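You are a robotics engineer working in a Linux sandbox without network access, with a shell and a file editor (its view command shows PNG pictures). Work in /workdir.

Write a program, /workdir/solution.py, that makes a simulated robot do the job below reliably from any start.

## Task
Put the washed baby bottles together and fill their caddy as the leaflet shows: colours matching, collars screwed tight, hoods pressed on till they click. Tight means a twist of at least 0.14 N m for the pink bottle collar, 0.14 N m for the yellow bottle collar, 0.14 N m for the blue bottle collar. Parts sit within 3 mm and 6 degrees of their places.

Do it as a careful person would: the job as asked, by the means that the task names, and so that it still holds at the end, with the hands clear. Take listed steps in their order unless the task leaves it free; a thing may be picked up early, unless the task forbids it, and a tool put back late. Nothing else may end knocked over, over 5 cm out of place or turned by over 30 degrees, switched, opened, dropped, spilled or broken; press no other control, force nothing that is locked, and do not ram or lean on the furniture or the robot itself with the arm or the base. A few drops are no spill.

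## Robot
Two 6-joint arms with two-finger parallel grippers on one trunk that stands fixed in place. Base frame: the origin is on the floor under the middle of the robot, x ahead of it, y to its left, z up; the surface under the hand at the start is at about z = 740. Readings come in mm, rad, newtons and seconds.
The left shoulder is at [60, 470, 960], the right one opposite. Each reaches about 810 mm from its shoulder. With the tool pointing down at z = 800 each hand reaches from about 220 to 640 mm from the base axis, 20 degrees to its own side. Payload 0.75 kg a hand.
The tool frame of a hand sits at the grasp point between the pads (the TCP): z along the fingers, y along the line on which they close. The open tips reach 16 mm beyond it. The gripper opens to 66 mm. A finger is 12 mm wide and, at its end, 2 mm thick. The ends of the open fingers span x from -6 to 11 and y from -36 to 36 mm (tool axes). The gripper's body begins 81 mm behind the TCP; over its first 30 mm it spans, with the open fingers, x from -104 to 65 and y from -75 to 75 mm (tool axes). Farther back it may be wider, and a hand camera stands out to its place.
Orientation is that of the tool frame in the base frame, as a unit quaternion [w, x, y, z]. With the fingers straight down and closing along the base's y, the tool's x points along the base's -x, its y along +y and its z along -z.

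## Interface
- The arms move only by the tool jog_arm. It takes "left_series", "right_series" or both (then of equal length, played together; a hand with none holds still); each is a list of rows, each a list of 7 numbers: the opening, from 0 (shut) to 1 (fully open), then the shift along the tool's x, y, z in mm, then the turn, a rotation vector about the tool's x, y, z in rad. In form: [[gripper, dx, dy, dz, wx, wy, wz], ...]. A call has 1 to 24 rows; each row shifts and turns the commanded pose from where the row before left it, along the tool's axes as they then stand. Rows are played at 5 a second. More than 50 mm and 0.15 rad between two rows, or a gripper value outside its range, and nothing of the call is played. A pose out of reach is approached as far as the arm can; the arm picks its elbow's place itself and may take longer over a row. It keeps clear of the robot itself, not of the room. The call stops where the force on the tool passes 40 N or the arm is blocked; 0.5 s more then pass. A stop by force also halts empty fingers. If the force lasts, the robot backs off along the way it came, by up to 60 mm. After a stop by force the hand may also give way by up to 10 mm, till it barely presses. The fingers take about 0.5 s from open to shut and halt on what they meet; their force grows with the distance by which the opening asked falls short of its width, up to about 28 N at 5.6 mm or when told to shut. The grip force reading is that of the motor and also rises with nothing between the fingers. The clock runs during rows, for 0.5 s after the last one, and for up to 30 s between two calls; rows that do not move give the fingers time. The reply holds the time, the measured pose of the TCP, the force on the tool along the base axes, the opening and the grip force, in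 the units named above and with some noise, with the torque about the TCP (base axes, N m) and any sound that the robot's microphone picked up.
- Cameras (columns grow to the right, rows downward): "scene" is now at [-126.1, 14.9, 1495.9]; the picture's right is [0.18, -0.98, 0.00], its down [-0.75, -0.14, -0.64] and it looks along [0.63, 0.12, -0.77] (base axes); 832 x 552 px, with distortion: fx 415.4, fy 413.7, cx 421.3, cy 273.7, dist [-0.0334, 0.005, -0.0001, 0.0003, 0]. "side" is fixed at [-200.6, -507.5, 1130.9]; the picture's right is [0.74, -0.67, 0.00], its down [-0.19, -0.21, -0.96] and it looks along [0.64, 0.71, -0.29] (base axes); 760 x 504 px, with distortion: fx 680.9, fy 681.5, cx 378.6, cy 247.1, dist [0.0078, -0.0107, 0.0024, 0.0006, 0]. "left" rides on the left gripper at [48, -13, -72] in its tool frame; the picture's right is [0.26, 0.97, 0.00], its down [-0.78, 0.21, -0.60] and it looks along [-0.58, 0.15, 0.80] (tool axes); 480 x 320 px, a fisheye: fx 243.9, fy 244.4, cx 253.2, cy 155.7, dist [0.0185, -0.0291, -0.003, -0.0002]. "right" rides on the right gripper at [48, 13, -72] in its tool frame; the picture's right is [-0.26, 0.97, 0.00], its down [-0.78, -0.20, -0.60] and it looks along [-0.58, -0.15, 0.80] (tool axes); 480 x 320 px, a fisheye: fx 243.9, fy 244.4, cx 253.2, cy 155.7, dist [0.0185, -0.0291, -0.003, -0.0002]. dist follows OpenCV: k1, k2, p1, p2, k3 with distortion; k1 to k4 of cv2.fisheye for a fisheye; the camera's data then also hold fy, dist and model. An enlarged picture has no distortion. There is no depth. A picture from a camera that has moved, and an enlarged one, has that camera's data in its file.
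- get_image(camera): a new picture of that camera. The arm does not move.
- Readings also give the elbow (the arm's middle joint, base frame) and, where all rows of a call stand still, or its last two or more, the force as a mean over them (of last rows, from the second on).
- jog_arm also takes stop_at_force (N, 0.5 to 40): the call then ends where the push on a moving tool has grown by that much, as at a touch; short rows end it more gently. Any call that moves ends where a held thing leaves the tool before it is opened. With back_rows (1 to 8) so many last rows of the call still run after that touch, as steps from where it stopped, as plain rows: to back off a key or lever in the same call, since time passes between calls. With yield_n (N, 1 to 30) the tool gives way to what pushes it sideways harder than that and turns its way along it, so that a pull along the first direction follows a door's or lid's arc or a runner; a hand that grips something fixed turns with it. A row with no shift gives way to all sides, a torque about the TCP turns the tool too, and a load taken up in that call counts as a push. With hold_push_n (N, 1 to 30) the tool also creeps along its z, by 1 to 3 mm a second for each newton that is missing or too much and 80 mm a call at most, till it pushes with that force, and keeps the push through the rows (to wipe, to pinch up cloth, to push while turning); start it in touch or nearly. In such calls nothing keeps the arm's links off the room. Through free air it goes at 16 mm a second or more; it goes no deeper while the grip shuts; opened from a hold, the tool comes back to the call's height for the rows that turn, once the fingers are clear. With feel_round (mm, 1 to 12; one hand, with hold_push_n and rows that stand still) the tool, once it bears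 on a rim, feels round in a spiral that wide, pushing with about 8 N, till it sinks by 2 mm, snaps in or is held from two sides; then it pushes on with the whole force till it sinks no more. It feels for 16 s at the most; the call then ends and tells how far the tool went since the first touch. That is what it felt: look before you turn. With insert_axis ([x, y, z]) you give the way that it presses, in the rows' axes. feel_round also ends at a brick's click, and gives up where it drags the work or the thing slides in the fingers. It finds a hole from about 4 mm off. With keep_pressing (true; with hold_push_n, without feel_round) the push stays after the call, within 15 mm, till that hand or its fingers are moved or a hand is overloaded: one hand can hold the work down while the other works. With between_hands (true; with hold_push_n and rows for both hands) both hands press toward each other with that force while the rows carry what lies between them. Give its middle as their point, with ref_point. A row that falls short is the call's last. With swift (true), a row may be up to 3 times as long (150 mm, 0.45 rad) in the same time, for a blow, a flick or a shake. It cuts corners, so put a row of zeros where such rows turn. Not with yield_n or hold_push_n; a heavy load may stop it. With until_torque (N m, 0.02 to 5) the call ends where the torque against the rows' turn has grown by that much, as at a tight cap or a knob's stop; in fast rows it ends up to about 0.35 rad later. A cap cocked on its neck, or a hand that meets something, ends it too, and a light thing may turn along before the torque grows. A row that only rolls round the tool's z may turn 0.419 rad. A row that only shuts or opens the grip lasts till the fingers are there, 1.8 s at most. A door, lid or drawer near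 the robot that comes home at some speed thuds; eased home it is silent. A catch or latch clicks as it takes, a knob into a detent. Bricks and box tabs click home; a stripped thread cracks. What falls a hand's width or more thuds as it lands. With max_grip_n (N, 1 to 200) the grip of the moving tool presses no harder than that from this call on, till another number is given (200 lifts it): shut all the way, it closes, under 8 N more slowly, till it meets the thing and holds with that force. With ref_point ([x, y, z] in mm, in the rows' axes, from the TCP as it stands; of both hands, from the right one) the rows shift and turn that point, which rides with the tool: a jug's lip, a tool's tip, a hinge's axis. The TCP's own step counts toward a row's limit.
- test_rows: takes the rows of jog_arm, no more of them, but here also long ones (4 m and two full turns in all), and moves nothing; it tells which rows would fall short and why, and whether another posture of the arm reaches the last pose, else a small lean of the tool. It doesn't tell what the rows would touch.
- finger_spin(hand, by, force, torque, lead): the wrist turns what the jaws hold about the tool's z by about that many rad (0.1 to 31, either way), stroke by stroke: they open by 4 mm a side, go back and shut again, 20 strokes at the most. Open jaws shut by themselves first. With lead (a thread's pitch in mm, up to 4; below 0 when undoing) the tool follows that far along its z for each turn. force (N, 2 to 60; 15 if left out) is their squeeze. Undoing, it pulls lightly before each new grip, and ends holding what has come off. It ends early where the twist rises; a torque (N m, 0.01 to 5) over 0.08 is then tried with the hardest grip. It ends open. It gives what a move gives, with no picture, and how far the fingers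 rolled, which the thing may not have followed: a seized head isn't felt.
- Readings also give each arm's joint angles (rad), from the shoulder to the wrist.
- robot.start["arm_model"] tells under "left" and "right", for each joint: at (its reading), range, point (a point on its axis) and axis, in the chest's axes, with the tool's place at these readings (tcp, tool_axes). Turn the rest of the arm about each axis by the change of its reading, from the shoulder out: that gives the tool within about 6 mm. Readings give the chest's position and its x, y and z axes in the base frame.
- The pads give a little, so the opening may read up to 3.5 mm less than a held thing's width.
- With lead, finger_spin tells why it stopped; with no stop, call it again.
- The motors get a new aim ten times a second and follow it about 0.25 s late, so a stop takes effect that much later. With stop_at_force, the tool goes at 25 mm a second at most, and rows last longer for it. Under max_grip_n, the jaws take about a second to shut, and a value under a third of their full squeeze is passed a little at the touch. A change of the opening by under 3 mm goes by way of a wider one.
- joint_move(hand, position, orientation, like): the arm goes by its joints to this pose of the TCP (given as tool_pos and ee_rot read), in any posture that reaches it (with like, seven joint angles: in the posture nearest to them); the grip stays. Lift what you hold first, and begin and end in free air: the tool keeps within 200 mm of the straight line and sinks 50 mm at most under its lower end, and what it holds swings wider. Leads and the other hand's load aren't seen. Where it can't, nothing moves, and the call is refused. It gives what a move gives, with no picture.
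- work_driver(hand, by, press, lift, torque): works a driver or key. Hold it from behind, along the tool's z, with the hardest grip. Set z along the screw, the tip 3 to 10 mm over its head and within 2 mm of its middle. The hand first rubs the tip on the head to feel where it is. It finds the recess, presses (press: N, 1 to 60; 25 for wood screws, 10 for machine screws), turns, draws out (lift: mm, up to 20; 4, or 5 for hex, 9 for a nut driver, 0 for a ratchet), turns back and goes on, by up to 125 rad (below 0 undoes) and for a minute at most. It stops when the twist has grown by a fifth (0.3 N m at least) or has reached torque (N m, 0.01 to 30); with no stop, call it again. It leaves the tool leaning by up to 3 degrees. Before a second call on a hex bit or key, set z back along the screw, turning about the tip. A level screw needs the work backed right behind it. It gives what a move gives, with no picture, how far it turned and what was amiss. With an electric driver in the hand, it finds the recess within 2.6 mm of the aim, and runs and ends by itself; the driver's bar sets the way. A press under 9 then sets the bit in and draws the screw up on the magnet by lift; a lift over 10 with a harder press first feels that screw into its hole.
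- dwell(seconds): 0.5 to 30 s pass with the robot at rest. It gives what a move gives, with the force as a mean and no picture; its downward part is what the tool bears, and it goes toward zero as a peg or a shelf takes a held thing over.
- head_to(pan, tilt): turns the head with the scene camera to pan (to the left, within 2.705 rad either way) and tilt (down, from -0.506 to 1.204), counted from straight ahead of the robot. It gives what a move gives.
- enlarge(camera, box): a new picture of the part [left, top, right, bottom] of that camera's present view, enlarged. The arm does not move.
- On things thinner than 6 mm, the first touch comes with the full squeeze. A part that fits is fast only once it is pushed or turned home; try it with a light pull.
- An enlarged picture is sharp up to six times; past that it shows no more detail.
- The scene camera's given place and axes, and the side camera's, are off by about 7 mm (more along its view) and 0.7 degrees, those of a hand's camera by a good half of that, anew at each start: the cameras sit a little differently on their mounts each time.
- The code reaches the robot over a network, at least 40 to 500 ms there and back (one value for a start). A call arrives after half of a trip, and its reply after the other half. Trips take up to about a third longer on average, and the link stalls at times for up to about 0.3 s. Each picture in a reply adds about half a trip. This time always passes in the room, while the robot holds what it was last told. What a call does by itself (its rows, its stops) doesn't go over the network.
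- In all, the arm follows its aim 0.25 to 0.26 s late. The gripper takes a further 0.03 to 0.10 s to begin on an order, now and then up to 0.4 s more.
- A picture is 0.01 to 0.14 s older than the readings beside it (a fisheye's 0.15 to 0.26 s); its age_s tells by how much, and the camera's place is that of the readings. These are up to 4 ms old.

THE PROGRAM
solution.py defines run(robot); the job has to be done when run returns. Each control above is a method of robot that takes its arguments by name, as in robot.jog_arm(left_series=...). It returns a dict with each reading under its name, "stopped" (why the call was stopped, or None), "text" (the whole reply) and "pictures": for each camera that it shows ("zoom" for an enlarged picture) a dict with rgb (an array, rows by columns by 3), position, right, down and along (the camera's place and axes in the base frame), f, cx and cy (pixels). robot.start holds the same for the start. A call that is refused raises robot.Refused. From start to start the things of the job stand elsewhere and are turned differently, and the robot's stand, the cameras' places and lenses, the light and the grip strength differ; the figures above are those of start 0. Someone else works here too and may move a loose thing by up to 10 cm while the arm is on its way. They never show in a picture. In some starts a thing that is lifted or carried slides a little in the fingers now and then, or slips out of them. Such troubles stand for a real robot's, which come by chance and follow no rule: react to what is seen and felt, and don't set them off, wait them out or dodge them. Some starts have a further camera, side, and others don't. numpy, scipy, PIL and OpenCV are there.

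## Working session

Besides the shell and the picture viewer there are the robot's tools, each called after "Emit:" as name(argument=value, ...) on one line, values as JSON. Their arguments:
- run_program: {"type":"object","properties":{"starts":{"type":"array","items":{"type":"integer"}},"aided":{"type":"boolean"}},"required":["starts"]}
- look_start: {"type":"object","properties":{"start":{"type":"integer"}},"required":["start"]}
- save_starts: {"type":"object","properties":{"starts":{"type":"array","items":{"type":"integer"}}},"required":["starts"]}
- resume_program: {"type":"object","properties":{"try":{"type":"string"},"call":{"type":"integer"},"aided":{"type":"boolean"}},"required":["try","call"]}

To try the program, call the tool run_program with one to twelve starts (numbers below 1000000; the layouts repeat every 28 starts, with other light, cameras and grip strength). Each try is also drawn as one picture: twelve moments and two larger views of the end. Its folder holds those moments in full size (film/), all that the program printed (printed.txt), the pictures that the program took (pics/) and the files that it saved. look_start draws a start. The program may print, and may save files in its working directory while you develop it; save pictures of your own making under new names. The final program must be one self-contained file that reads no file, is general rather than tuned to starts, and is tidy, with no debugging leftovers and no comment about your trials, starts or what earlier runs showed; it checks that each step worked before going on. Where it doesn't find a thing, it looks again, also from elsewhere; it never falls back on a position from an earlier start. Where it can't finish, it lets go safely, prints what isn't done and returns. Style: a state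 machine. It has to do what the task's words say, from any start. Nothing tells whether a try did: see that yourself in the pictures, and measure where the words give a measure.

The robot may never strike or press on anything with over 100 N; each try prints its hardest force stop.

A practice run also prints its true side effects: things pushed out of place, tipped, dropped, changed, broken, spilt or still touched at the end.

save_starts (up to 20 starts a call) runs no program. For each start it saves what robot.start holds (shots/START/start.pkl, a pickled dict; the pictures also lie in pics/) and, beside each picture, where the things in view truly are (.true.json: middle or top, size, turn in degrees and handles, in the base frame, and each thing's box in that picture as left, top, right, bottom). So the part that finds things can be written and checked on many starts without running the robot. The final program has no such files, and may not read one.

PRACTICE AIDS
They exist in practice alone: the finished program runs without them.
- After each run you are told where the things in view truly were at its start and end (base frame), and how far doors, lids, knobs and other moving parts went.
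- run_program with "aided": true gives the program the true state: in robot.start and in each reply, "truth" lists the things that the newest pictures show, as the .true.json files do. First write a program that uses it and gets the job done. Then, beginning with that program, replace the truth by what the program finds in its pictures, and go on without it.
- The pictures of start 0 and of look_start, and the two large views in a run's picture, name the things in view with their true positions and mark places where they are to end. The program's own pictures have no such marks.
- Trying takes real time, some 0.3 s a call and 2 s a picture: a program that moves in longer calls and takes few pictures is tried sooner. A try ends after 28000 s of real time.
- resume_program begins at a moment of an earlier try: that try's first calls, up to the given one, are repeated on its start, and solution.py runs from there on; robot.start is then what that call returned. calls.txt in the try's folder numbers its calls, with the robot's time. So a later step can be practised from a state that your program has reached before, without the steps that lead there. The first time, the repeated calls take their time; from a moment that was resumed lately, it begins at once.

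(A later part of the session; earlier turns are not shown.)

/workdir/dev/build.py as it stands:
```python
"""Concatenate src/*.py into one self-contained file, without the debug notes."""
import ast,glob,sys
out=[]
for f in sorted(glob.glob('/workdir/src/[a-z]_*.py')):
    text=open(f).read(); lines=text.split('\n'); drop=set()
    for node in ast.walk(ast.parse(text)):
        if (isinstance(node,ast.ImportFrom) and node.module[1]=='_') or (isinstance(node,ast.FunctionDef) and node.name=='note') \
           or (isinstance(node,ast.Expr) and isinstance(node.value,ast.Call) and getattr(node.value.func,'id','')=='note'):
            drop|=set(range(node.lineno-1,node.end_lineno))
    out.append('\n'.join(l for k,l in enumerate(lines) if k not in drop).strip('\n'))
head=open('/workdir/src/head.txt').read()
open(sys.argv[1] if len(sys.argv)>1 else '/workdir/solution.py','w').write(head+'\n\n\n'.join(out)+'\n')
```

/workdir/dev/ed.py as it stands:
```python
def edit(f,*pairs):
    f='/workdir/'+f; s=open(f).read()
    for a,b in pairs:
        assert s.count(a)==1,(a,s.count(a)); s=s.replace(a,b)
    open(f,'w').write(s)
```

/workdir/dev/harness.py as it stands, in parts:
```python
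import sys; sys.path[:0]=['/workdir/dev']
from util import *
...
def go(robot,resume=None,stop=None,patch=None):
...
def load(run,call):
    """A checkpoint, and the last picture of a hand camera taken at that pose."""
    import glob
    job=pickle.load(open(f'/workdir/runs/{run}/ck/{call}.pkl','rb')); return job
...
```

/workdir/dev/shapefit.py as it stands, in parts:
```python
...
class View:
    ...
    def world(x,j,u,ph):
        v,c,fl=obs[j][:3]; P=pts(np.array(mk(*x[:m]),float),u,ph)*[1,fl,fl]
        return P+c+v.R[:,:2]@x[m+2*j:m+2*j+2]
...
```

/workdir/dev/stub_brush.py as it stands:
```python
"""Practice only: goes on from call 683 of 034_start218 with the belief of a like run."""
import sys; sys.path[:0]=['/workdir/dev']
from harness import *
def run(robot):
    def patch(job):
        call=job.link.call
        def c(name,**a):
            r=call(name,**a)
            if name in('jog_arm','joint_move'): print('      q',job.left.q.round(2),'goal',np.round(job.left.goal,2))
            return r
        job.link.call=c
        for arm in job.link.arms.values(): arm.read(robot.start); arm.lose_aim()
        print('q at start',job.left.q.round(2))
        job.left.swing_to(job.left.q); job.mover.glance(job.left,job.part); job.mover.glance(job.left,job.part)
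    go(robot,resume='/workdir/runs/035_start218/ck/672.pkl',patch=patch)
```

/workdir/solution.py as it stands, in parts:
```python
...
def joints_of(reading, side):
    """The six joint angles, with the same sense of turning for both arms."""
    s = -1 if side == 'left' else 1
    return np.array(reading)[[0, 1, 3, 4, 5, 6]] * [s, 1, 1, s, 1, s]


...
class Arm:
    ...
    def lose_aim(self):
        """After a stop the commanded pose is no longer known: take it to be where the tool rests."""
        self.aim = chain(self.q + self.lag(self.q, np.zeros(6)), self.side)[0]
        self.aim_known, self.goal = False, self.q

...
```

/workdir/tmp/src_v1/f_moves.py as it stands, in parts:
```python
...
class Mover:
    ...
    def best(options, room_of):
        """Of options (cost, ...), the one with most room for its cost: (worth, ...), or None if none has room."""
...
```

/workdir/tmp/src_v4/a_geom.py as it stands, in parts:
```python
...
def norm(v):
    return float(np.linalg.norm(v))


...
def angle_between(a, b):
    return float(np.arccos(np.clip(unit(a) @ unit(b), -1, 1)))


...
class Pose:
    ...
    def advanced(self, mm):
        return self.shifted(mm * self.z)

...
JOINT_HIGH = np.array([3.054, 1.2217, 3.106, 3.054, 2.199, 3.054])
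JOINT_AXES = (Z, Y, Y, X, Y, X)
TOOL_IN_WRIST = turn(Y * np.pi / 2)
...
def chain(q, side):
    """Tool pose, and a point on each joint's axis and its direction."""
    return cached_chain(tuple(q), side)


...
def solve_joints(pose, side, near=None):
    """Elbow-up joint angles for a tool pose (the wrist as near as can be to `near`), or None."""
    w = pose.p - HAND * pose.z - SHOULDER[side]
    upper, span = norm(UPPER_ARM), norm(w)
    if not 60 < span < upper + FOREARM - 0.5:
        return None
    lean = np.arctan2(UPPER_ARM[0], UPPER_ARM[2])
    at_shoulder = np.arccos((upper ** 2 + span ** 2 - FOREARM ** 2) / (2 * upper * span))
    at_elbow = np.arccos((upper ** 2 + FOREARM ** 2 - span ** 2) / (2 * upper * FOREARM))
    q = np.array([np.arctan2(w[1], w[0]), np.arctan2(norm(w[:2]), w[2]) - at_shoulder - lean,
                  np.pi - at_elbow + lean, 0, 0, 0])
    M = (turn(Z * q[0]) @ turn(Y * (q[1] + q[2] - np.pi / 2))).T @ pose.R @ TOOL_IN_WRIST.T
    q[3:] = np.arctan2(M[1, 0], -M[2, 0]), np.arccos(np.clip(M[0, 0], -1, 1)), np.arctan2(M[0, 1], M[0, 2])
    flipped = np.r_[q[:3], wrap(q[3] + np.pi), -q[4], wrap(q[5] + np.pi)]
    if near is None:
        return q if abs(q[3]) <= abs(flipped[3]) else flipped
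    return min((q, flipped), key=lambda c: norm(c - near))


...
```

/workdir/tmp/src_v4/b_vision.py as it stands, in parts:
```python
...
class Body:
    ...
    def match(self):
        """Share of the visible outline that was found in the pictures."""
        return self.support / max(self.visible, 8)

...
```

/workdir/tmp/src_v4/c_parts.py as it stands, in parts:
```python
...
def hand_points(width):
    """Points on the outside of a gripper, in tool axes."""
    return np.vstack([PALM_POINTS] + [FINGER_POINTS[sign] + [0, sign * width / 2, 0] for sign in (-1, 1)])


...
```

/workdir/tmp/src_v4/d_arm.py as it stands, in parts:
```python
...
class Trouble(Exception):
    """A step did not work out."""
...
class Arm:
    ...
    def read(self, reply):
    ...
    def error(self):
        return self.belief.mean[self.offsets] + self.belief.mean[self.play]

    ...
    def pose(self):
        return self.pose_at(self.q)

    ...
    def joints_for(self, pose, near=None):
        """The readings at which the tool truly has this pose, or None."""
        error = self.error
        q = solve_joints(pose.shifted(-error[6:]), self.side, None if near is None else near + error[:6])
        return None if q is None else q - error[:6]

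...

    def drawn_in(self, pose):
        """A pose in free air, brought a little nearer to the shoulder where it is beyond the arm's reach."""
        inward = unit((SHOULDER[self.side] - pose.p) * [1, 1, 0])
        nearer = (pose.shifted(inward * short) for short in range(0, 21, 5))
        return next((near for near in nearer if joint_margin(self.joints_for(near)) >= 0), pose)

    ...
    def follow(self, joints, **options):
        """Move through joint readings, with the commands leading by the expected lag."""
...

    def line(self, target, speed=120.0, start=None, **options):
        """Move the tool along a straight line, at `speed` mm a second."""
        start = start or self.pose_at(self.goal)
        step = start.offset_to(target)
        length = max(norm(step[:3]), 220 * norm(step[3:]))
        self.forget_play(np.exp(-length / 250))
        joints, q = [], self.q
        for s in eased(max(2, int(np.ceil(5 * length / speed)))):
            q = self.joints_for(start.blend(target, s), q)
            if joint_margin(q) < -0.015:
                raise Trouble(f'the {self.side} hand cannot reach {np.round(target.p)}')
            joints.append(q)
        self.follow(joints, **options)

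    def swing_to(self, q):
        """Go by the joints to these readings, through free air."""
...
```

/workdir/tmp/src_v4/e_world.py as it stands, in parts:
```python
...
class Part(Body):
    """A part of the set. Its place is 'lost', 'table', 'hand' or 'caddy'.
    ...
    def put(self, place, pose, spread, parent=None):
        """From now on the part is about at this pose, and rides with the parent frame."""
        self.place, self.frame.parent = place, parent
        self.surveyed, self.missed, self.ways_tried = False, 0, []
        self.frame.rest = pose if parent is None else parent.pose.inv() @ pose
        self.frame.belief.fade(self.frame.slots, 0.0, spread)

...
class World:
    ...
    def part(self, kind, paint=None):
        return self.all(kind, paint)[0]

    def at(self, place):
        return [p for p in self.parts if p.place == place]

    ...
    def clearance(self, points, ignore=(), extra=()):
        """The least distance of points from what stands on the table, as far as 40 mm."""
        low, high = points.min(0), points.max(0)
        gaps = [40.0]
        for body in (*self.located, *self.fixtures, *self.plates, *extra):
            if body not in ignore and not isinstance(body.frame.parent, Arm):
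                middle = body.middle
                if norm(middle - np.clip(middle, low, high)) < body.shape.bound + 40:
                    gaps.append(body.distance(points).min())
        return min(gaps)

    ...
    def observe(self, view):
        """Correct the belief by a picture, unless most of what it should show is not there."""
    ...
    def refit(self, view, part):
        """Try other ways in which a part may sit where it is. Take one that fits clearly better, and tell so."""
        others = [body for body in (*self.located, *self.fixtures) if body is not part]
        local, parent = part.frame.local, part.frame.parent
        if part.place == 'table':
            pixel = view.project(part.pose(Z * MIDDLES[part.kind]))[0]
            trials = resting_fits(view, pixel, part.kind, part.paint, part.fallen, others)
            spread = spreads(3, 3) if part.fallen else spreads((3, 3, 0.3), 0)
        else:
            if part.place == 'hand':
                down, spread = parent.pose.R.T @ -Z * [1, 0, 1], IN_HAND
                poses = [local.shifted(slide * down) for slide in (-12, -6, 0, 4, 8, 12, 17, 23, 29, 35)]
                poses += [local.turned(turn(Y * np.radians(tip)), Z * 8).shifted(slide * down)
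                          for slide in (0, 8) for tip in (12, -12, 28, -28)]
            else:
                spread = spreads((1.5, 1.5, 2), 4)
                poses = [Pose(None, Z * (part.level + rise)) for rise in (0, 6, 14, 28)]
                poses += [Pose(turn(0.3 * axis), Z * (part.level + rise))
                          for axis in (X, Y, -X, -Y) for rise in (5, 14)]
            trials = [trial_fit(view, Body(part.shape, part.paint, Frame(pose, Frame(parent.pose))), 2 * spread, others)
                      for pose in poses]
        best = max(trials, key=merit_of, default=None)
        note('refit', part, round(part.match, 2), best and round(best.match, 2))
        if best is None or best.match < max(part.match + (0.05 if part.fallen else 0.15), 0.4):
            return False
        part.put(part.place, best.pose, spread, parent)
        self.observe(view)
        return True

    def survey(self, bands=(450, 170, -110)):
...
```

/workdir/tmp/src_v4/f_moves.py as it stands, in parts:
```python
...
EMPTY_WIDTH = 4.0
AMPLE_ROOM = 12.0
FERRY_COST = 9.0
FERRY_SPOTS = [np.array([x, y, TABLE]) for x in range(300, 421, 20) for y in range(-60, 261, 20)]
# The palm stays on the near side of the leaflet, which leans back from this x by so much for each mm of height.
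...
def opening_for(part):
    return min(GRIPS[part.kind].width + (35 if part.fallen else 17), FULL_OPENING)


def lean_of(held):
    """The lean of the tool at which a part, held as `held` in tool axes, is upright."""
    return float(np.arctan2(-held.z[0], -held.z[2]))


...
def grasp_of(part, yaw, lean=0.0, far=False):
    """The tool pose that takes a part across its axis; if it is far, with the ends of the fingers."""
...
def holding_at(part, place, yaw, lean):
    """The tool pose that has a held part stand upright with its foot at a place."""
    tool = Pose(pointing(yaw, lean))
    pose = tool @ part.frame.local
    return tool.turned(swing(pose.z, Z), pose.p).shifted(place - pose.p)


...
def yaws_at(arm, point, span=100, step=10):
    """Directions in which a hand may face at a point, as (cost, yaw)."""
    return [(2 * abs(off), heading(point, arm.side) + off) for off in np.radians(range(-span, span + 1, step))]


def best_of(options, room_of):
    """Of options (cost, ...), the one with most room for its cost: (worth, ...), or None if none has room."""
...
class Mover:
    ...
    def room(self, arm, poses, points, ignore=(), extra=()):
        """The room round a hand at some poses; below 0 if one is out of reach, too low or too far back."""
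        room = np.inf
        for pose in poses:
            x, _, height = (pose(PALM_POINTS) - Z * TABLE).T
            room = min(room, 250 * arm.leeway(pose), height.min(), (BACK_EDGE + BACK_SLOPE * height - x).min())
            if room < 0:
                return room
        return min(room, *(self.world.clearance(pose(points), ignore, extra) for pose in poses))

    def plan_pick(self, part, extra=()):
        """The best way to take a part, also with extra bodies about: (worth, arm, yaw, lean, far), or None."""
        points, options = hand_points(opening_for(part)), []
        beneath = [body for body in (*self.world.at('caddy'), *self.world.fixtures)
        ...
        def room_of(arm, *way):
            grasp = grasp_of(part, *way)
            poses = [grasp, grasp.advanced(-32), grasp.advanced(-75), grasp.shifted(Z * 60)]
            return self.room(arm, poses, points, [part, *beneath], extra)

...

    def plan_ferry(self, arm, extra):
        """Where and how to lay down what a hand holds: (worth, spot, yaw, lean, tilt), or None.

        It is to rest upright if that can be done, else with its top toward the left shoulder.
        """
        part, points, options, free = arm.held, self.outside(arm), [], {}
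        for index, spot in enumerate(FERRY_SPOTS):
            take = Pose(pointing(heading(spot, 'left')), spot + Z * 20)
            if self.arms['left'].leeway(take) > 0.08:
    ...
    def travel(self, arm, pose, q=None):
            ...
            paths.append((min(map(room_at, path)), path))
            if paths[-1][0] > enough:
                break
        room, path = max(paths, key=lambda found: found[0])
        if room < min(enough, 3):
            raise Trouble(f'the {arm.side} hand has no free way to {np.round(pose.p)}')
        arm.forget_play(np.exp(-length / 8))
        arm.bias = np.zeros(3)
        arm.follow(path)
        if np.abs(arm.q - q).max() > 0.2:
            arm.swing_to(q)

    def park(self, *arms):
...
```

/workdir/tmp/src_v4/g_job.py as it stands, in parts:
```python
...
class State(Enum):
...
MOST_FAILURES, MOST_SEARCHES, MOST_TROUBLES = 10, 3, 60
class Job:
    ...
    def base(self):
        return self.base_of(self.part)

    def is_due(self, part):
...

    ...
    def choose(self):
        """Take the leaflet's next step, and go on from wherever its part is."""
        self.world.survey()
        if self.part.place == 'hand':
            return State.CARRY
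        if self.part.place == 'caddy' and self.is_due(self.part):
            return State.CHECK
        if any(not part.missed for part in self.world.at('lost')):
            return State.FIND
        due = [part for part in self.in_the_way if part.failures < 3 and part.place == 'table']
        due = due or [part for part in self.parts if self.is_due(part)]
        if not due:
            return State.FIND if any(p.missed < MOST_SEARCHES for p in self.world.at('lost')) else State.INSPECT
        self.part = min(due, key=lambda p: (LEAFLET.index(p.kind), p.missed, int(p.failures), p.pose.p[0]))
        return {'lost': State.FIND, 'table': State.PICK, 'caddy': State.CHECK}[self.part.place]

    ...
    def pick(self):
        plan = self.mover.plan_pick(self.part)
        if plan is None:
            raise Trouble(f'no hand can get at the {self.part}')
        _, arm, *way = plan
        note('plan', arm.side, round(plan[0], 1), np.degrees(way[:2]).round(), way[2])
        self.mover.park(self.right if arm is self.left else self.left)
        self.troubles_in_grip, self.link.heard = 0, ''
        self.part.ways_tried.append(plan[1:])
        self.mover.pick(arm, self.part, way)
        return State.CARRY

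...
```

View /workdir/tmp/forearm.png

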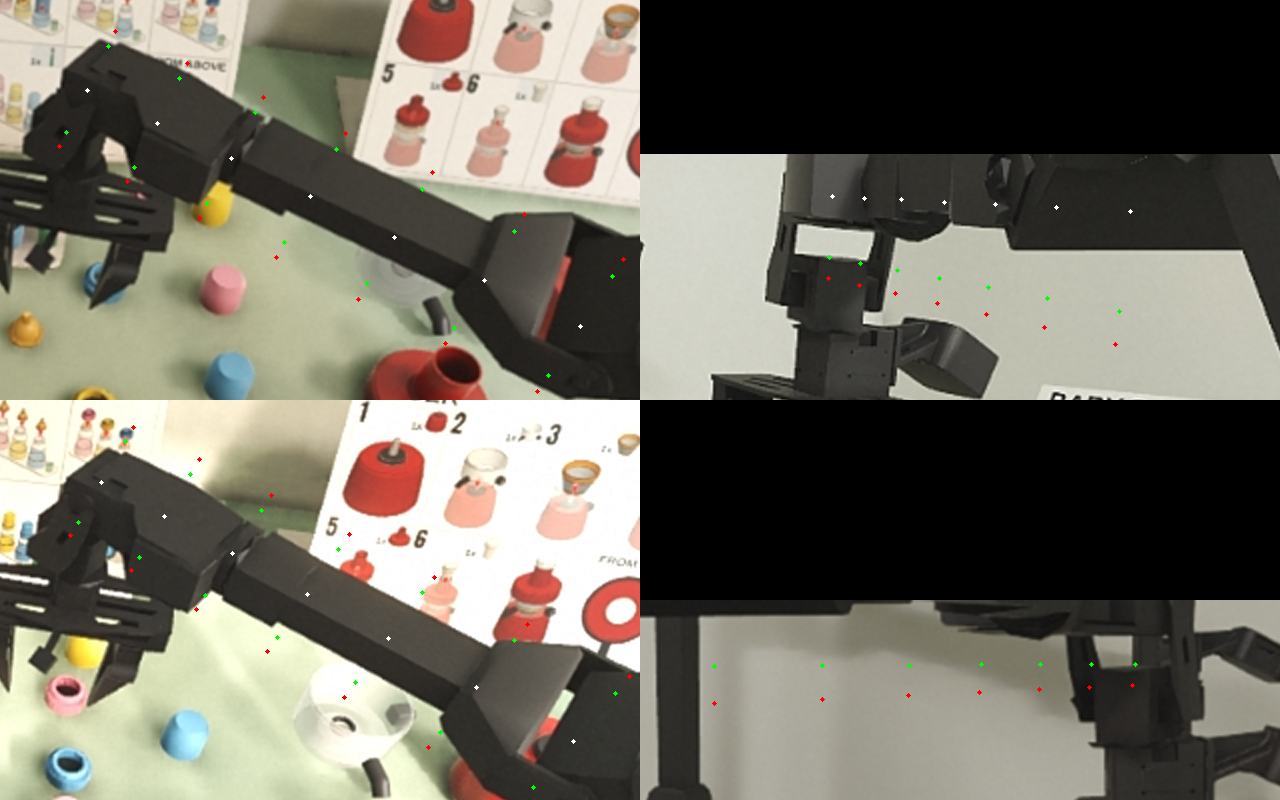

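```bash
cd /workdir && cat > tmp/e1.py <<'EOF'
import sys; sys.path[:0]=['/workdir/dev']
from ed import edit
edit('src/a_geom.py',
("""    if near is None:
        return q if abs(q[3]) <= abs(flipped[3]) else flipped
""","""    if near is None:
        return q if abs(q[3]) < FOREARM_ROLL else flipped
"""),
("""JOINT_AXES = (Z""","""# The forearm rolls by this much at most before the wrist is rather bent the other way.
FOREARM_ROLL = 2.0
JOINT_AXES = (Z"""))
edit('src/d_arm.py',
("""    def drawn_in(self, pose):""","""    def forearm_at(self, pose):
        \"\"\"Points along the forearm's axis, for a tool pose within reach.\"\"\"
        joints = chain(self.joints_for(pose) + self.error[:6], self.side)[1] + self.error[6:]
        return np.linspace(joints[2], joints[4], 20)

    def drawn_in(self, pose):"""))
edit('src/e_world.py',
("""        \"\"\"The least distance of points from what stands on the table, as far as 40 mm.\"\"\"
        low, high = points.min(0), points.max(0)
        gaps = [40.0]
        for body in (*self.located, *self.fixtures, *self.plates, *extra):
            if body not in ignore and not isinstance(body.frame.parent, Arm):
""","""        \"\"\"The least distance of points from what stands on the table, as far as 40 mm.

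        What is in a hand, or is to be ignored, does not count, nor does what sits on it.
        \"\"\"
        low, high = points.min(0), points.max(0)
        gaps, gone = [40.0], [body.frame for body in (*ignore, *self.at('hand'))]
        for body in (*self.located, *self.fixtures, *self.plates, *extra):
            if body.frame not in gone and body.frame.parent not in gone:
"""),
("""        part.put(part.place, best.pose, spread, parent)
        self.observe(view)
        return True
""","""        moved = norm(best.middle - part.middle) > 6 or angle_between(best.pose.z, part.pose.z) > 0.2
        part.put(part.place, best.pose, spread, parent)
        self.observe(view)
        return moved or part.place != 'table'
"""),
("""        \"\"\"Try other ways in which a part may sit where it is. Take one that fits clearly better, and tell so.\"\"\"
""","""        \"\"\"Try other ways in which a part may sit, and take one that fits clearly better. Tells if that matters.\"\"\"
"""))
edit('src/f_moves.py',
("""AMPLE_ROOM = 12.0
""","""AMPLE_ROOM = 12.0
FOREARM_RADIUS = 28.0
"""),
("""        \"\"\"The room round a hand at some poses; below 0 if one is out of reach, too low or too far back.\"\"\"
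""","""        \"\"\"The room round a hand and its forearm at some poses; below 0 if one is out of reach, too low or far back.\"\"\"
"""),
("""        return min(room, *(self.world.clearance(pose(points), ignore, extra) for pose in poses))

    def plan_pick(self, part, extra=()):
        \"\"\"The best way to take a part, also with extra bodies about: (worth, arm, yaw, lean, far), or None.\"\"\"
""","""        return min(room, self.world.clearance(arm.forearm_at(poses[0]), ignore, extra) - FOREARM_RADIUS,
                   *(self.world.clearance(pose(points), ignore, extra) for pose in poses))

    def plan_pick(self, part, extra=(), without=()):
        \"\"\"The best way to take a part, with extra bodies about or without some: (worth, arm, yaw, lean, far).\"\"\"
"""),
("""[part, *beneath], extra)""","""[part, *beneath, *without], extra)"""),
("""    def plan_ferry(self, arm, extra):""","""    def hindrances(self, part):
        \"\"\"What has to be set aside before a part can be taken; a bottle from the caddy only if nothing else helps.\"\"\"
        movable = [other for other in self.world.located if other is not part
                   and (other.place == 'table' or other.kind == 'bottle' and part.place == 'table')]
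        aside = sorted(movable, key=lambda other: (other.place == 'table', -norm(other.middle - part.middle)))
        if self.plan_pick(part, without=aside) is None:
            return []
        for other in list(aside):
            if self.plan_pick(part, without=[body for body in aside if body is not other]):
                aside.remove(other)
        return aside

    def plan_ferry(self, arm, extra):"""),
("""        arm.follow(path)
        if np.abs(arm.q - q).max() > 0.2:
            arm.swing_to(q)
""","""        arm.pass_through(path)
"""))
edit('src/d_arm.py',
("""    def line(self, target, speed""","""    def pass_through(self, joints):
        \"\"\"Follow a path in free air. Rows leave open how the wrist bends once it was straight, so check on that.\"\"\"
        bend = np.sign(self.q[4])
        cut = next((k + 1 for k, q in enumerate(joints) if bend * q[4] < -0.15), len(joints))
        for piece in filter(None, (joints[:cut], joints[cut:])):
            self.follow(piece)
            if np.abs(self.q - piece[-1]).max() > 0.2:
                self.swing_to(piece[-1])

    def line(self, target, speed"""))
edit('src/g_job.py',
("""        due = [part for part in self.in_the_way if part.failures < 3 and part.place == 'table']
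        due = due or [part for part in self.parts if self.is_due(part)]
""","""        for part in self.in_the_way:
            if part.failures < MOST_FAILURES and part.place != 'lost':
                self.part, part.done = part, False
                return State.PICK
        due = [part for part in self.parts if self.is_due(part)]
"""),
("""        if plan is None:
            raise Trouble(f'no hand can get at the {self.part}')
""","""        if plan is None:
            if aside := self.mover.hindrances(self.part):
                self.in_the_way = [*aside, self.part, *self.in_the_way]
            raise Trouble(f'no hand can get at the {self.part}' + ''.join(f'; the {p} is in the way' for p in aside))
"""))
EOF
python3 tmp/e1.py && cat > tmp/cmp_plans.py <<'EOF'
"""Plans of PICK checkpoints with the present src, beside those logged by the run."""
import sys; sys.path[:0]=['/workdir/dev']
from harness import *
import glob,re
from multiprocessing import Pool
jobs=[]
for run in sys.argv[1:]:
    L=open(f'/workdir/runs/{run}/log.txt').read().split('\n')
    for i,l in enumerate(L):
        m=re.match(r'CHECKPOINT (\d+) PICK',l)
        if m:
            pl=[x for x in L[i:i+3] if ' plan ' in x]
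            if pl: jobs.append((run,int(m[1]),pl[0].strip()))
def f(j):
    job=load(*j[:2])
    if job.state.name!='PICK': return None
    p=job.mover.plan_pick(job.part)
    new='None' if p is None else f"plan {p[1].side} {round(p[0],1)} {np.degrees(p[2:4]).round()} {p[4]}"
    q=p and p[1].joints_for(grasp_of(job.part,*p[2:]))
    return j,str(job.part),new,q
with Pool(2) as P: R=[r for r in P.map(f,jobs) if r]
print(len(R),'plans')
for j,name,new,q in R:
    if new!=j[2] or name=='brush': print(j[0],j[1],name,'|',j[2],'|',new if new!=j[2] else 'same',None if q is None else q[3:].round(2))
EOF
ls -d runs/*/ck | tr '\n' ' '
```

```text
runs/015_start0/ck runs/016_start2/ck runs/017_start18/ck runs/017_start19/ck runs/017_start23/ck runs/017_start8/ck runs/019_start29/ck runs/019_start32/ck runs/019_start33/ck runs/019_start35/ck runs/019_start36/ck runs/019_start39/ck runs/019_start41/ck runs/019_start43/ck runs/019_start45/ck runs/019_start46/ck runs/019_start47/ck runs/019_start51/ck runs/020_start29/ck runs/020_start32/ck runs/020_start33/ck runs/020_start35/ck runs/020_start36/ck runs/020_start39/ck runs/020_start41/ck runs/020_start43/ck runs/020_start45/ck runs/020_start46/ck runs/020_start47/ck runs/020_start51/ck runs/024_start112/ck runs/024_start117/ck runs/024_start121/ck runs/024_start122/ck runs/024_start870013/ck runs/024_start98765/ck runs/025_start105/ck runs/025_start110/ck runs/025_start117/ck runs/025_start122/ck runs/026_start105/ck runs/026_start110/ck runs/026_start117/ck runs/026_start122/ck runs/027_start105/ck runs/027_start110/ck runs/027_start117/ck runs/027_start122/ck runs/028_start105/ck runs/028_start117/ck runs/028_start122/ck runs/029_start112/ck runs/029_start117/ck runs/029_start51/ck runs/030_start105/ck runs/030_start112/ck runs/030_start117/ck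 runs/030_start51/ck runs/031_start112/ck runs/032_start117/ck runs/035_start215/ck runs/035_start218/ck runs/036_start218/ck 
```

```bash
cd /workdir && time python3 tmp/cmp_plans.py 024_start112 024_start117 024_start121 024_start122 024_start870013 024_start98765 035_start215 035_start218 020_start29 020_start32 020_start33 020_start35 020_start36 020_start39 020_start41 020_start43 020_start45 020_start46 020_start47 020_start51 2>&1 | tail -60
```

```text
multiprocessing.pool.RemoteTraceback: 
"""
Traceback (most recent call last):
  File "/workdir/tmp/cmp_plans.py", line 17, in f
    p=job.mover.plan_pick(job.part)
  File "/workdir/src/f_moves.py", line 139, in plan_pick
    for tried, y, old, _ in part.ways_tried)
                            ^^^^^^^^^^^^^^^
AttributeError: 'Part' object has no attribute 'ways_tried'
"""

The above exception was the direct cause of the following exception:

Traceback (most recent call last):
  File "/workdir/tmp/cmp_plans.py", line 21, in <module>
    with Pool(2) as P: R=[r for r in P.map(f,jobs) if r]
                                     ~~~~~^^^^^^^^
AttributeError: 'Part' object has no attribute 'ways_tried'
real	0m21.018s
user	0m31.152s
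sys	0m1.022s
```

```bash
cd /workdir && cat > tmp/cmp_plans.py <<'EOF'
"""Plans of PICK checkpoints, and of the brush's PLACE, with and without the forearm check and the new wrist rule."""
import sys; sys.path[:0]=['/workdir/dev']
from harness import *
import glob,re,a_geom,f_moves,e_world
from multiprocessing import Pool
e_world.Part.ways_tried=[]
jobs=[]
for run in sys.argv[1:]:
    for l in open(f'/workdir/runs/{run}/log.txt'):
        m=re.match(r'CHECKPOINT (\d+) (PICK|PLACE)',l)
        if m: jobs.append((run,int(m[1])))
def f(j):
    job=load(*j); part=job.part; out=[]
    if job.state.name=='PLACE' and part.kind!='brush' or job.state.name not in('PICK','PLACE'): return None
    for radius,roll in((-99,np.pi/2),(28,2.0)):
        f_moves.FOREARM_RADIUS=radius; a_geom.FOREARM_ROLL=roll
        if job.state.name=='PICK':
            p=job.mover.plan_pick(part)
            out.append('None' if p is None else f"{p[1].side} {round(p[0],1)} {np.degrees(p[2:4]).round()} {p[4]} {p[1].joints_for(grasp_of(part,*p[2:]))[3:5].round(2)}")
        else:
            arm=job.left; base=job.base; lean=lean_of(part.frame.local)
            def room_of(facing):
                poses=[holding_at(part,base.pose(Z*h),facing,lean) for h in(0,38,75)]
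                return job.mover.room(arm,[*poses,poses[0].advanced(-60)],hand_points(opening_for(part)),[base])
            p=best_of(yaws_at(arm,base.pose.p),room_of); out.append('None' if p is None else f'{p[0]:.1f} {np.degrees(p[1]):.0f}')
    return j,job.state.name,str(part),out
with Pool(2) as P: R=[r for r in P.map(f,jobs,4) if r]
print(len(R),'plans')
for j,state,name,(old,new) in R:
    if new!=old: print(*j,state,name,'|',old,'|',new)
EOF
time python3 tmp/cmp_plans.py 024_start112 024_start117 024_start121 024_start122 024_start870013 024_start98765 035_start215 035_start218 020_start29 020_start32 020_start33 020_start35 020_start36 020_start39 020_start41 020_start43 020_start45 020_start46 020_start47 020_start51 2>&1 | tail -60
```

```text
multiprocessing.pool.RemoteTraceback: 
"""
Traceback (most recent call last):
  File "/workdir/tmp/cmp_plans.py", line 18, in f
    p=job.mover.plan_pick(part)
  File "/workdir/src/f_moves.py", line 141, in plan_pick
    return best_of(options, room_of)
  File "/workdir/src/f_moves.py", line 87, in best_of
    room = min(room_of(*option), AMPLE_ROOM)
               ~~~~~~~^^^^^^^^^
  File "/workdir/src/f_moves.py", line 126, in room_of
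    return self.room(arm, poses, points, [part, *beneath, *without], extra)
           ~~~~~~~~~^^^^^^^^^^^^^^^^^^^^^^^^^^^^^^^^^^^^^^^^^^^^^^^^^^^^^^^
  File "/workdir/src/f_moves.py", line 114, in room
    return min(room, self.world.clearance(arm.forearm_at(poses[0]), ignore, extra) - FOREARM_RADIUS,
                     ~~~~~~~~~~~~~~~~~~~~^^^^^^^^^^^^^^^^^^^^^^^^^^^^^^^^^^^^^^^^^
  File "/workdir/src/e_world.py", line 194, in clearance
    for body in (*self.located, *self.fixtures, *self.plates, *extra):
                                                 ^^^^^^^^^^^
AttributeError: 'World' object has no attribute 'plates'
"""

The above exception was the direct cause of the following exception:

Traceback (most recent call last):
  File "/workdir/tmp/cmp_plans.py", line 27, in <module>
    with Pool(2) as P: R=[r for r in P.map(f,jobs,4) if r]
                                     ~~~~~^^^^^^^^^^
AttributeError: 'World' object has no attribute 'plates'
real	0m43.113s
user	1m20.967s
sys	0m2.151s
```

```bash
cd /workdir && sed -i 's/^e_world.Part.ways_tried=\[\]/e_world.Part.ways_tried=[]; e_world.World.plates=[]/' tmp/cmp_plans.py && time python3 tmp/cmp_plans.py 024_start112 024_start117 024_start121 024_start122 024_start870013 024_start98765 035_start215 035_start218 020_start29 020_start32 020_start33 020_start35 020_start36 020_start39 020_start41 020_start43 020_start45 020_start46 020_start47 020_start51 2>&1 | tail -60
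```

```text
409 plans
024_start122 625 PICK brush | left 3.4 [20. 45.] False [-1.44 -0.36] | left 3.4 [20. 45.] False [1.7 0.3]
035_start218 661 PICK brush | left 3.4 [14. 45.] False [-1.19 -0.34] | left 3.8 [ 4. 45.] False [-0.7  -0.26]
020_start32 766 PICK brush | left 3.4 [102. -35.] False [ 1.46 -0.55] | left 3.4 [102. -35.] False [-1.68  0.48]
real	1m43.027s
user	3m16.790s
sys	0m2.014s
```

```bash
cd /workdir && awk '{printf "%s:%s ", $1, substr($4,1,3)}' runs/034_start215/calls.txt | tr ' ' '\n' | sed -n 440,520p | tr '\n' ' '; echo; python3 - <<'EOF'
import sys; sys.path[:0]=['/workdir/dev']
from harness import *
job=load('035_start215',472)
print(job.state,job.part,[ (str(p),p.place,p.pose.p.round()) for p in job.parts if not p.done])
EOF
```

```text
440:enl 441:jog 442:enl 443:enl 444:enl 445:enl 446:enl 447:enl 448:enl 449:enl 450:enl 451:enl 452:enl 453:enl 454:enl 455:enl 456:enl 457:enl 458:enl 459:enl 460:enl 461:enl 462:enl 463:enl 464:enl 465:enl 466:enl 467:enl 468:enl 469:enl 470:enl 471:enl 472:enl 473:enl 474:enl 475:enl 476:jog 477:get 478:jog 479:get 480:jog 481:jog 482:get 483:jog 484:jog 485:get 486:jog 487:get 488:jog 489:jog 490:get 491:jog 492:jog 493:get 494:jog 495:jog 496:get 497:jog 498:jog 499:joi 500:jog 501:jog 502:get 503:enl 504:enl 505:enl 506:jog 507:jog 508:get 509:jog 510:get 511:jog 512:jog 513:get 514:jog 515:jog 516:get 517:jog 518:jog 519:get 520:enl 
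State.CHOOSE blue collar [('pink collar', 'table', array([648., -43., 740.])), ('pink hood', 'table', array([531., -62., 740.])), ('yellow hood', 'table', array([ 626., -157.,  740.])), ('blue hood', 'table', array([302., -74., 740.])), ('brush', 'table', array([601., 372., 748.]))]
```

```bash
cd /workdir && cat > dev/stub_far.py <<'EOF'
"""Practice only: goes on from call 441 of 034_start215 with the belief of a like run."""
import sys; sys.path[:0]=['/workdir/dev']
from harness import *
def run(robot):
    def patch(job):
        for arm in job.link.arms.values(): arm.read(robot.start); arm.lose_aim(); arm.grip=arm.width/66
        job.right.swing_to(job.right.q); job.left.swing_to(job.left.q)
    go(robot,resume='/workdir/runs/035_start215/ck/472.pkl',patch=patch)
EOF
cp dev/stub_far.py solution.py
```

```text
(no output)
```

Emit:
resume_program(try="034_start215", call=441, aided=true)

```text
start 215: the program ran to its end; ended at 1269 s after 266 calls; force stops 0; side effects: none; picture: runs/038_start215/film.png
truly, at the start (base frame, mm): pink baby bottle middle [507.0, 431.0, 800.0], turned 92.0 degrees; bottle teat middle [314.0, 277.0, 760.0], turned 81.0 degrees; yellow baby bottle middle [592.0, 435.0, 800.0], turned 162.0 degrees; bottle teat middle [412.0, 282.0, 760.0], turned 71.0 degrees; blue baby bottle middle [422.0, 428.0, 800.0], turned -128.0 degrees; bottle teat middle [304.0, 190.0, 760.0], turned 116.0 degrees; teat brush middle [594.0, 373.0, 805.0], turned 92.0 degrees; pink bottle collar middle [645.0, -41.0, 751.0], turned 53.0 degrees; pink bottle hood middle [528.0, -61.0, 762.0], turned 83.0 degrees; yellow bottle collar middle [332.0, -5.0, 751.0], turned 80.0 degrees; yellow bottle hood middle [623.0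, -156.0, 762.0], turned 66.0 degrees; blue bottle collar middle [434.0, -37.0, 751.0], turned 98.0 degrees; blue bottle hood middle [298.0, -74.0, 762.0], turned 99.0 degrees; bottle drying board middle [507.0, 411.0, 765.0], turned -88.0 degrees; baby bottle caddy middle [495.0, 175.0, 760.0], turned -90.0 degrees; juicer lid middle [350.0, -355.0, 782.0], turned 90.0 degrees
truly, at the end (base frame, mm): pink baby bottle middle [496.0, 280.0, 801.0], turned -54.0 degrees; bottle teat middle [495.0, 195.0, 870.0], turned -26.0 degrees; yellow baby bottle middle [495.0, 195.0, 801.0], turned -161.0 degrees; bottle teat middle [496.0, 111.0, 870.0], turned -41.0 degrees; blue baby bottle middle [495.0, 111.0, 801.0], turned 165.0 degrees; bottle teat middle [496.0, 280.0, 870.0], turned 28.0 degrees; teat brush middle [496.0, 50.0, 806.0], turned 178.0 degrees; pink bottle collar middle [496.0, 280.0, 854.0], turned 58.0 degrees; pink bottle hood middle [496.0, 280.0, 880.0], turned 127.0 degrees; yellow bottle collar middle [495.0, 195.0, 854.0], turned 96.0 degrees; yellow bottle hood middle [495.0, 195.0, 880.0], turned 113.0 degrees; blue bottle collar middle [495.0, 111.0, 854.0], turned 109.0 degrees; blue bottle hood middle [495.0, 111.0, 880.0], turned 126.0 degrees; juicer lid middle [350.0, -355.0, 782.0], turned 90.0 degrees; juicer motor middle [470.0, -525.0, 802.0], turned -90.0 degrees; juicer auger middle [400.0, -655.0, 773.0], turned 107.0 degrees
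```

```bash
cd /workdir && grep -E "^ +(==|plan|spot|found|astray|refit)|^[A-Z][A-Z_]+:|^All|^Not|^The" runs/038_start215/log.txt | grep -vE "== (CARRY|RELEASE|CHECK|CHOOSE)" | cut -c1-150 | head -60; cp dev/stub_brush.py solution.py
```

```text
     astray pink collar 92 0 0
     == FIND blue collar
     found pink collar [ 703. -122.  751.] [0. 0. 1.] 0.88
     == PICK pink collar
PICK: no hand can get at the pink collar; the yellow hood is in the way
     == RECOVER pink collar
     == PICK yellow hood
     plan right 0.4 [29. 15.] False
     == FERRY yellow hood
     spot 1.2 [400.   0. 740.] [54. 15.  0.]
     == PICK pink collar
     plan right -13.4 [38. 50.] True
     == FERRY pink collar
     spot -0.7 [380. 100. 740.] [41. 50.  0.]
     == PICK pink collar
     plan left 12.0 [-49.   0.] False
     == PLACE pink collar
     == SCREW pink collar
     == TIGHTEN pink collar
     == PICK blue hood
     plan left 7.1 [-66.   0.] False
     == PLACE blue hood
     == PRESS blue hood
     == PICK yellow hood
     plan left 12.0 [-54.   0.] False
     == PLACE yellow hood
     == PRESS yellow hood
     == PICK pink hood
     plan right 1.3 [41. 10.] False
     == FERRY pink hood
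     spot 2.4 [400.   0. 740.] [54. 11.  0.]
     == PICK pink hood
     plan left 12.0 [-54.   0.] False
     == PLACE pink hood
     == PRESS pink hood
     == PICK brush
     plan left 2.4 [-60.  45.] False
     == PLACE brush
     == INSPECT brush
All is done.
```

Emit:
resume_program(try="034_start218", call=683, aided=true)

```text
start 218: the program ran to its end; ended at 1302 s after 24 calls; force stops 0; side effects: none; picture: runs/039_start218/film.png
truly, at the start (base frame, mm): pink baby bottle middle [442.0, 479.0, 800.0], turned 96.0 degrees; bottle teat middle [373.0, 298.0, 760.0], turned 120.0 degrees; yellow baby bottle middle [527.0, 487.0, 800.0], turned 166.0 degrees; bottle teat middle [406.0, 173.0, 760.0], turned 111.0 degrees; blue baby bottle middle [358.0, 471.0, 800.0], turned -124.0 degrees; bottle teat middle [347.0, 62.0, 760.0], turned 97.0 degrees; teat brush middle [533.0, 426.0, 805.0], turned 96.0 degrees; pink bottle collar middle [595.0, -22.0, 751.0], turned 77.0 degrees; pink bottle hood middle [443.0, -148.0, 762.0], turned 75.0 degrees; yellow bottle collar middle [317.0, -22.0, 751.0], turned 92.0 degrees; yellow bottle hood middle [526.0, -136.0, 762.0], turned 101.0 degrees; blue bottle collar middle [386.0, -64.0, 751.0], turned 75.0 degrees; blue bottle hood middle [367.0, -138.0, 762.0], turned 100.0 degrees; bottle drying board middle [444.0, 459.0, 765.0], turned -84.0 degrees; baby bottle caddy middle [495.0, 175.0, 760.0], turned -90.0 degrees; juicer lid middle [350.0, -355.0, 782.0], turned 90.0 degrees
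truly, at the end (base frame, mm): pink baby bottle middle [495.0, 281.0, 801.0], turned 10.0 degrees; yellow baby bottle middle [494.0, 197.0, 801.0], turned -71.0 degrees; blue baby bottle middle [494.0, 111.0, 801.0], turned 165.0 degrees; teat brush middle [492.0, 51.0, 806.0], turned 106.0 degrees; pink bottle collar middle [495.0, 281.0, 854.0], turned 177.0 degrees; pink bottle hood middle [495.0, 281.0, 880.0], turned 122.0 degrees; yellow bottle collar middle [494.0, 197.0, 854.0], turned -171.0 degrees; yellow bottle hood middle [494.0, 197.0, 880.0], turned 146.0 degrees; blue bottle collar middle [494.0, 111.0, 854.0], turned 84.0 degrees; blue bottle hood middle [494.0, 111.0, 880.0], turned 133.0 degrees; juicer lid middle [350.0, -355.0, 782.0], turned 90.0 degrees; juicer motor middle [470.0, -525.0, 802.0], turned -90.0 degrees; bottle drying board middle [444.0, 460.0, 765.0], turned -84.0 degrees; juicer auger middle [400.0, -655.0, 773.0], turned 107.0 degrees; juicer bowl middle [509.0, -373.0, 772.0], turned -70.0 degrees; juicer pusher middle [335.0, -725.0, 773.0], turned 90.0 degrees
```

```bash
cd /workdir && cut -c1-170 runs/039_start218/log.txt | head -50; echo ------; cut -c1-170 runs/036_start218/log.txt | head -30
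```

```text
q at start [-0.19  0.3   2.11 -1.67 -0.29  1.2 ]
   #673 t1255 joint l n0  p[532.3 421.9 862.7] w12.5 g33.0 F[ 2.8 -1.  -1.6] Mz0.16  
      q [-0.2   0.3   2.11 -1.68 -0.29  1.21] goal [-0.19  0.3   2.11 -1.67 -0.29  1.2 ]
  look674 0.1s gbru0.9
  truth hand [533.0, 425.0, 863.0] tilt 0 vs 1 err [ 4.6 -1.2 -0.7] rel [nan nan nan] m0.86 (array([36.9,  0.2, 43.9]), array([-0.72,  0.  , -0.7 ])) 
  look675 0.1s gbru0.9
  truth hand [533.0, 425.0, 863.0] tilt 0 vs 1 err [ 4.7 -1.1 -0.7] rel [nan nan nan] m0.86 (array([36.9,  0.3, 44.1]), array([-0.72,  0.  , -0.7 ])) 
     == PLACE brush
CHECKPOINT 675 PLACE
   #676 t1262 jog_a l n21  p[567.  182.2 983.5] w12.5 g33.1 F[-8.6  2.8  1. ] Mz0.22  
      q [-0.43  0.31  1.73 -0.95  0.21  0.34] goal [-0.43  0.31  1.72 -0.95  0.21  0.34]
   #677 t1268 jog_a l n24  p[494.9  41.3 919.9] w12.5 g33.2 F[-4.8  8.1  1. ] Mz-0.02  
      q [-0.97  0.89  0.82  0.73  1.38 -1.67] goal [-0.97  0.96  0.81  0.73  1.38 -1.67]
   #678 t1270 jog_a l n6  p[492.8  44.1 880.9] w12.5 g32.8 F[-7.7 11.5  0.4] Mz-0.09  
      q [-0.97  0.96  0.81  0.72  1.39 -1.67] goal [-0.97  0.96  0.81  0.73  1.38 -1.67]
  look679 0.8s pcup0.7 ycup0.8 bcup0.4 pbot0.8 ybot0.6 bbot0.7 bcol1.0 gbru0.8
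  truth hand [493.0, 48.0, 880.0] tilt 1 vs 1 err [ 4.7 -2.1 -0.3] rel [0.8 2.2 0.1] m0.84 (array([37. ,  0.2, 43.9]), array([-0.71, -0.  , -0.71])) 
   #680 t1273 jog_a l n2  p[496.6  46.9 859.1] w12.5 g32.9 F[ 1.2 -1.4  2.4] Mz0.12  
      q [-0.96  0.98  0.85  0.72  1.34 -1.69] goal [-0.97  0.98  0.85  0.73  1.34 -1.69]
   #681 t1274 jog_a l n5  p[494.4  44.5 844.6] w12.5 g33.3 F[-1.4  2.2  3.1] Mz0.24  
      q [-0.97  1.    0.85  0.73  1.32 -1.72] goal [-0.97  1.    0.85  0.73  1.32 -1.72]
  look682 1.1s pcup0.3 ycup0.8 bcup0.6 ybot1.0 bbot0.8 gtub0.4 gbru0.8
  truth hand [494.0, 49.0, 843.0] tilt 0 vs 1 err [ 4.3 -3.2  1.4] rel [0.2 1.1 1.6] m0.84 (array([37.1,  0.2, 43.9]), array([-0.7 , -0.  , -0.71])) 
     miss [-0.1  1.3 -1.1] 0.5
   #683 t1277 jog_a l n2  p[495.7  46.4 855.5] w12.5 g33.6 F[  9.  -11.3  -4.5] Mz-0.17  
      q [-0.96  0.98  0.85  0.72  1.34 -1.69] goal [-0.96  0.98  0.85  0.72  1.34 -1.68]
   #684 t1279 jog_a l n5  p[495.1  45.9 844.4] w12.5 g33.3 F[ 1.2 -1.3  4. ] Mz0.19  
      q [-0.96  0.99  0.86  0.71  1.31 -1.71] goal [-0.97  1.    0.85  0.72  1.32 -1.71]
  look685 1.6s pcup0.4 ycup0.9 bcup0.6 bbot0.8 gtub0.4 gbru0.9
  truth hand [495.0, 51.0, 842.0] tilt 1 vs 0 err [ 3.1 -3.9  1.9] rel [-1.   0.5  2.1] m0.86 (array([37.1,  0.2, 43.9]), array([-0.69, -0.  , -0.72])) 
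     miss [ 0.6  0.1 -0.6] 0.1
   #686 t1284 jog_a l n6  p[494.5  44.7 834.1] w12.5 g32.3 F[-3.9  0.7 10.8] Mz0.21  
      q [-0.97  1.01  0.86  0.72  1.3  -1.72] goal [-0.96  1.03  0.86  0.72  1.29 -1.73]
     height 21 28.5
   #687 t1286 jog_a l n7  p[494.1  44.8 807.7] w12.5 g33.1 F[-10.5  11.8   9.1] Mz0.16  
      q [-0.96  1.06  0.86  0.72  1.27 -1.75] goal [-0.96  1.07  0.86  0.73  1.27 -1.76]
     height -1.0 2.0
     == RELEASE brush
CHECKPOINT 687 RELEASE
   #688 t1287 jog_a l n4  p[494.3  44.9 803.2] w29.5 g0.0 F[-9.2 12.3  3. ] Mz0.21  
      q [-0.96  1.07  0.86  0.72  1.27 -1.76] goal [-0.96  1.07  0.86  0.73  1.27 -1.76]
   #689 t1289 jog_a l n5  p[456.   27.8 842.9] w29.5 g0.0 F[ 6.  -9.9 -5.5] Mz-0.19  
      q [-1.04  0.98  0.89  0.7   1.36 -1.77] goal [-1.04  0.97  0.89  0.71  1.36 -1.76]
     == CHECK brush
CHECKPOINT 689 CHECK
  look690 1.1s pcup0.9 ycup1.0 bcup0.8 bbot0.6 bcol0.9 bhoo1.0 gtub0.9 gbru0.9
  truth caddy [492.0, 51.0, 806.0] tilt 0 vs 0 err [ 5.2 -3.  -0.6] rel [ 2.9 -0.1 -0.2] m0.93  
     sits [-0.2  0.3  0.1] 0.4 1.0
     == CHOOSE brush
CHECKPOINT 690 CHOOSE
------
q at start [-0.19  0.3   2.11 -1.67 -0.29  1.2 ]
   #673 t1255 joint l n0  p[533.6 421.7 863.6] w12.5 g33.5 F[ 4.  -0.3 -1.6] Mz0.07  
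      q [-0.2   0.3   2.11 -1.65 -0.29  1.18] goal [-0.19  0.3   2.11 -1.67 -0.29  1.2 ]
  look674 0.1s gbru0.9
  truth hand [534.0, 425.0, 864.0] tilt 1 vs 1 err [ 5.2 -1.4 -0.6] rel [nan nan nan] m0.89 (array([37. ,  0.3, 44.1]), array([-0.72,  0.01, -0.69])) 
  look675 0.1s gbru0.9
  truth hand [534.0, 425.0, 864.0] tilt 1 vs 1 err [ 5.3 -1.3 -0.8] rel [nan nan nan] m0.89 (array([36.9,  0.3, 44.4]), array([-0.72,  0.01, -0.7 ])) 
     == PLACE brush
CHECKPOINT 675 PLACE
   #676 t1263 jog_a l n24  p[539.7 113.1 976.3] w12.5 g33.2 F[-9.5  5.3  0. ] Mz0.15  
      q [-0.53  0.39  1.55 -0.63  0.44 -0.04] goal [-0.98  0.97  0.81  0.73  1.39 -1.67]
   #677 t1268 jog_a l n24  p[493.5  41.1 901.3] w12.5 g33.3 F[-9.1 14.2  0.2] Mz-0.18  
      q [-0.98  0.93  0.8   0.73  1.39 -1.66] goal [-0.98  0.97  0.81  0.73  1.39 -1.67]
   #678 t1270 jog_a l n3  p[492.2  43.  881.8] w12.5 g32.9 F[-7.1 11.2  0.2] Mz-0.08  
      q [-0.98  0.96  0.81  0.73  1.39 -1.67] goal [-0.98  0.97  0.81  0.73  1.39 -1.67]
  look679 0.8s pcup0.4 ycup0.8 bcup0.4 pbot0.3 ybot0.6 bbot0.7 bcol1.0 gbru0.9
  truth hand [493.0, 47.0, 879.0] tilt 1 vs 0 err [ 4.2 -2.1 -0.3] rel [0.2 2.1 0.2] m0.85 (array([37. ,  0.3, 44.2]), array([-0.71,  0.  , -0.7 ])) 
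   #680 t1273 jog_a l n2  p[496.6  46.3 861. ] w12.5 g32.9 F[ 1.  -2.2  3.3] Mz0.14  
      q [-0.97  0.98  0.84  0.73  1.35 -1.69] goal [-0.97  0.98  0.84  0.73  1.34 -1.69]
   #681 t1274 jog_a l n5  p[494.6  45.  845.2] w12.5 g32.9 F[ 1.9 -3.5  3.9] Mz0.24  
      q [-0.97  1.    0.84  0.73  1.33 -1.71] goal [-0.97  1.01  0.85  0.74  1.33 -1.72]
  look682 1.2s pcup0.3 ycup0.8 bcup0.6 ybot1.0 bbot0.8 gtub0.6 gbru0.8
  truth hand [495.0, 50.0, 845.0] tilt 0 vs 0 err [ 3.9 -3.5  0.9] rel [-0.2  0.8  1. ] m0.82 (array([37.1,  0.3, 44.1]), array([-0.7 , -0.  , -0.71])) 
     miss [-0.3  0.6 -2.6] 0.1
   #683 t1278 jog_a l n6  p[493.9  43.7 833.9] w12.5 g32.9 F[-6.   4.9 11.9] Mz0.07  
      q [-0.97  1.02  0.85  0.73  1.32 -1.72] goal [-0.97  1.03  0.86  0.73  1.3  -1.74]
     height 21 28.2
   #684 t1280 jog_a l n7  p[494.7  44.3 807.7] w12.5 g32.9 F[-5.7  5.7  6.6] Mz0.25  
      q [-0.97  1.06  0.85  0.74  1.28 -1.76] goal [-0.97  1.07  0.85  0.74  1.28 -1.76]
     height -1.0 1.9
```

```bash
cd /workdir && cat > dev/stub_probe.py <<'EOF'
import sys; sys.path[:0]=['/workdir/dev']
from harness import *
def run(robot):
    s=robot.start
    print('q',joints_of(s['left_joint angles'],'left').round(2),s['left_tool_pos'],s['left_contact_force'],s['stopped'])
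    print(s['text'][:400])
EOF
cp dev/stub_probe.py solution.py
```

```text
(no output)
```

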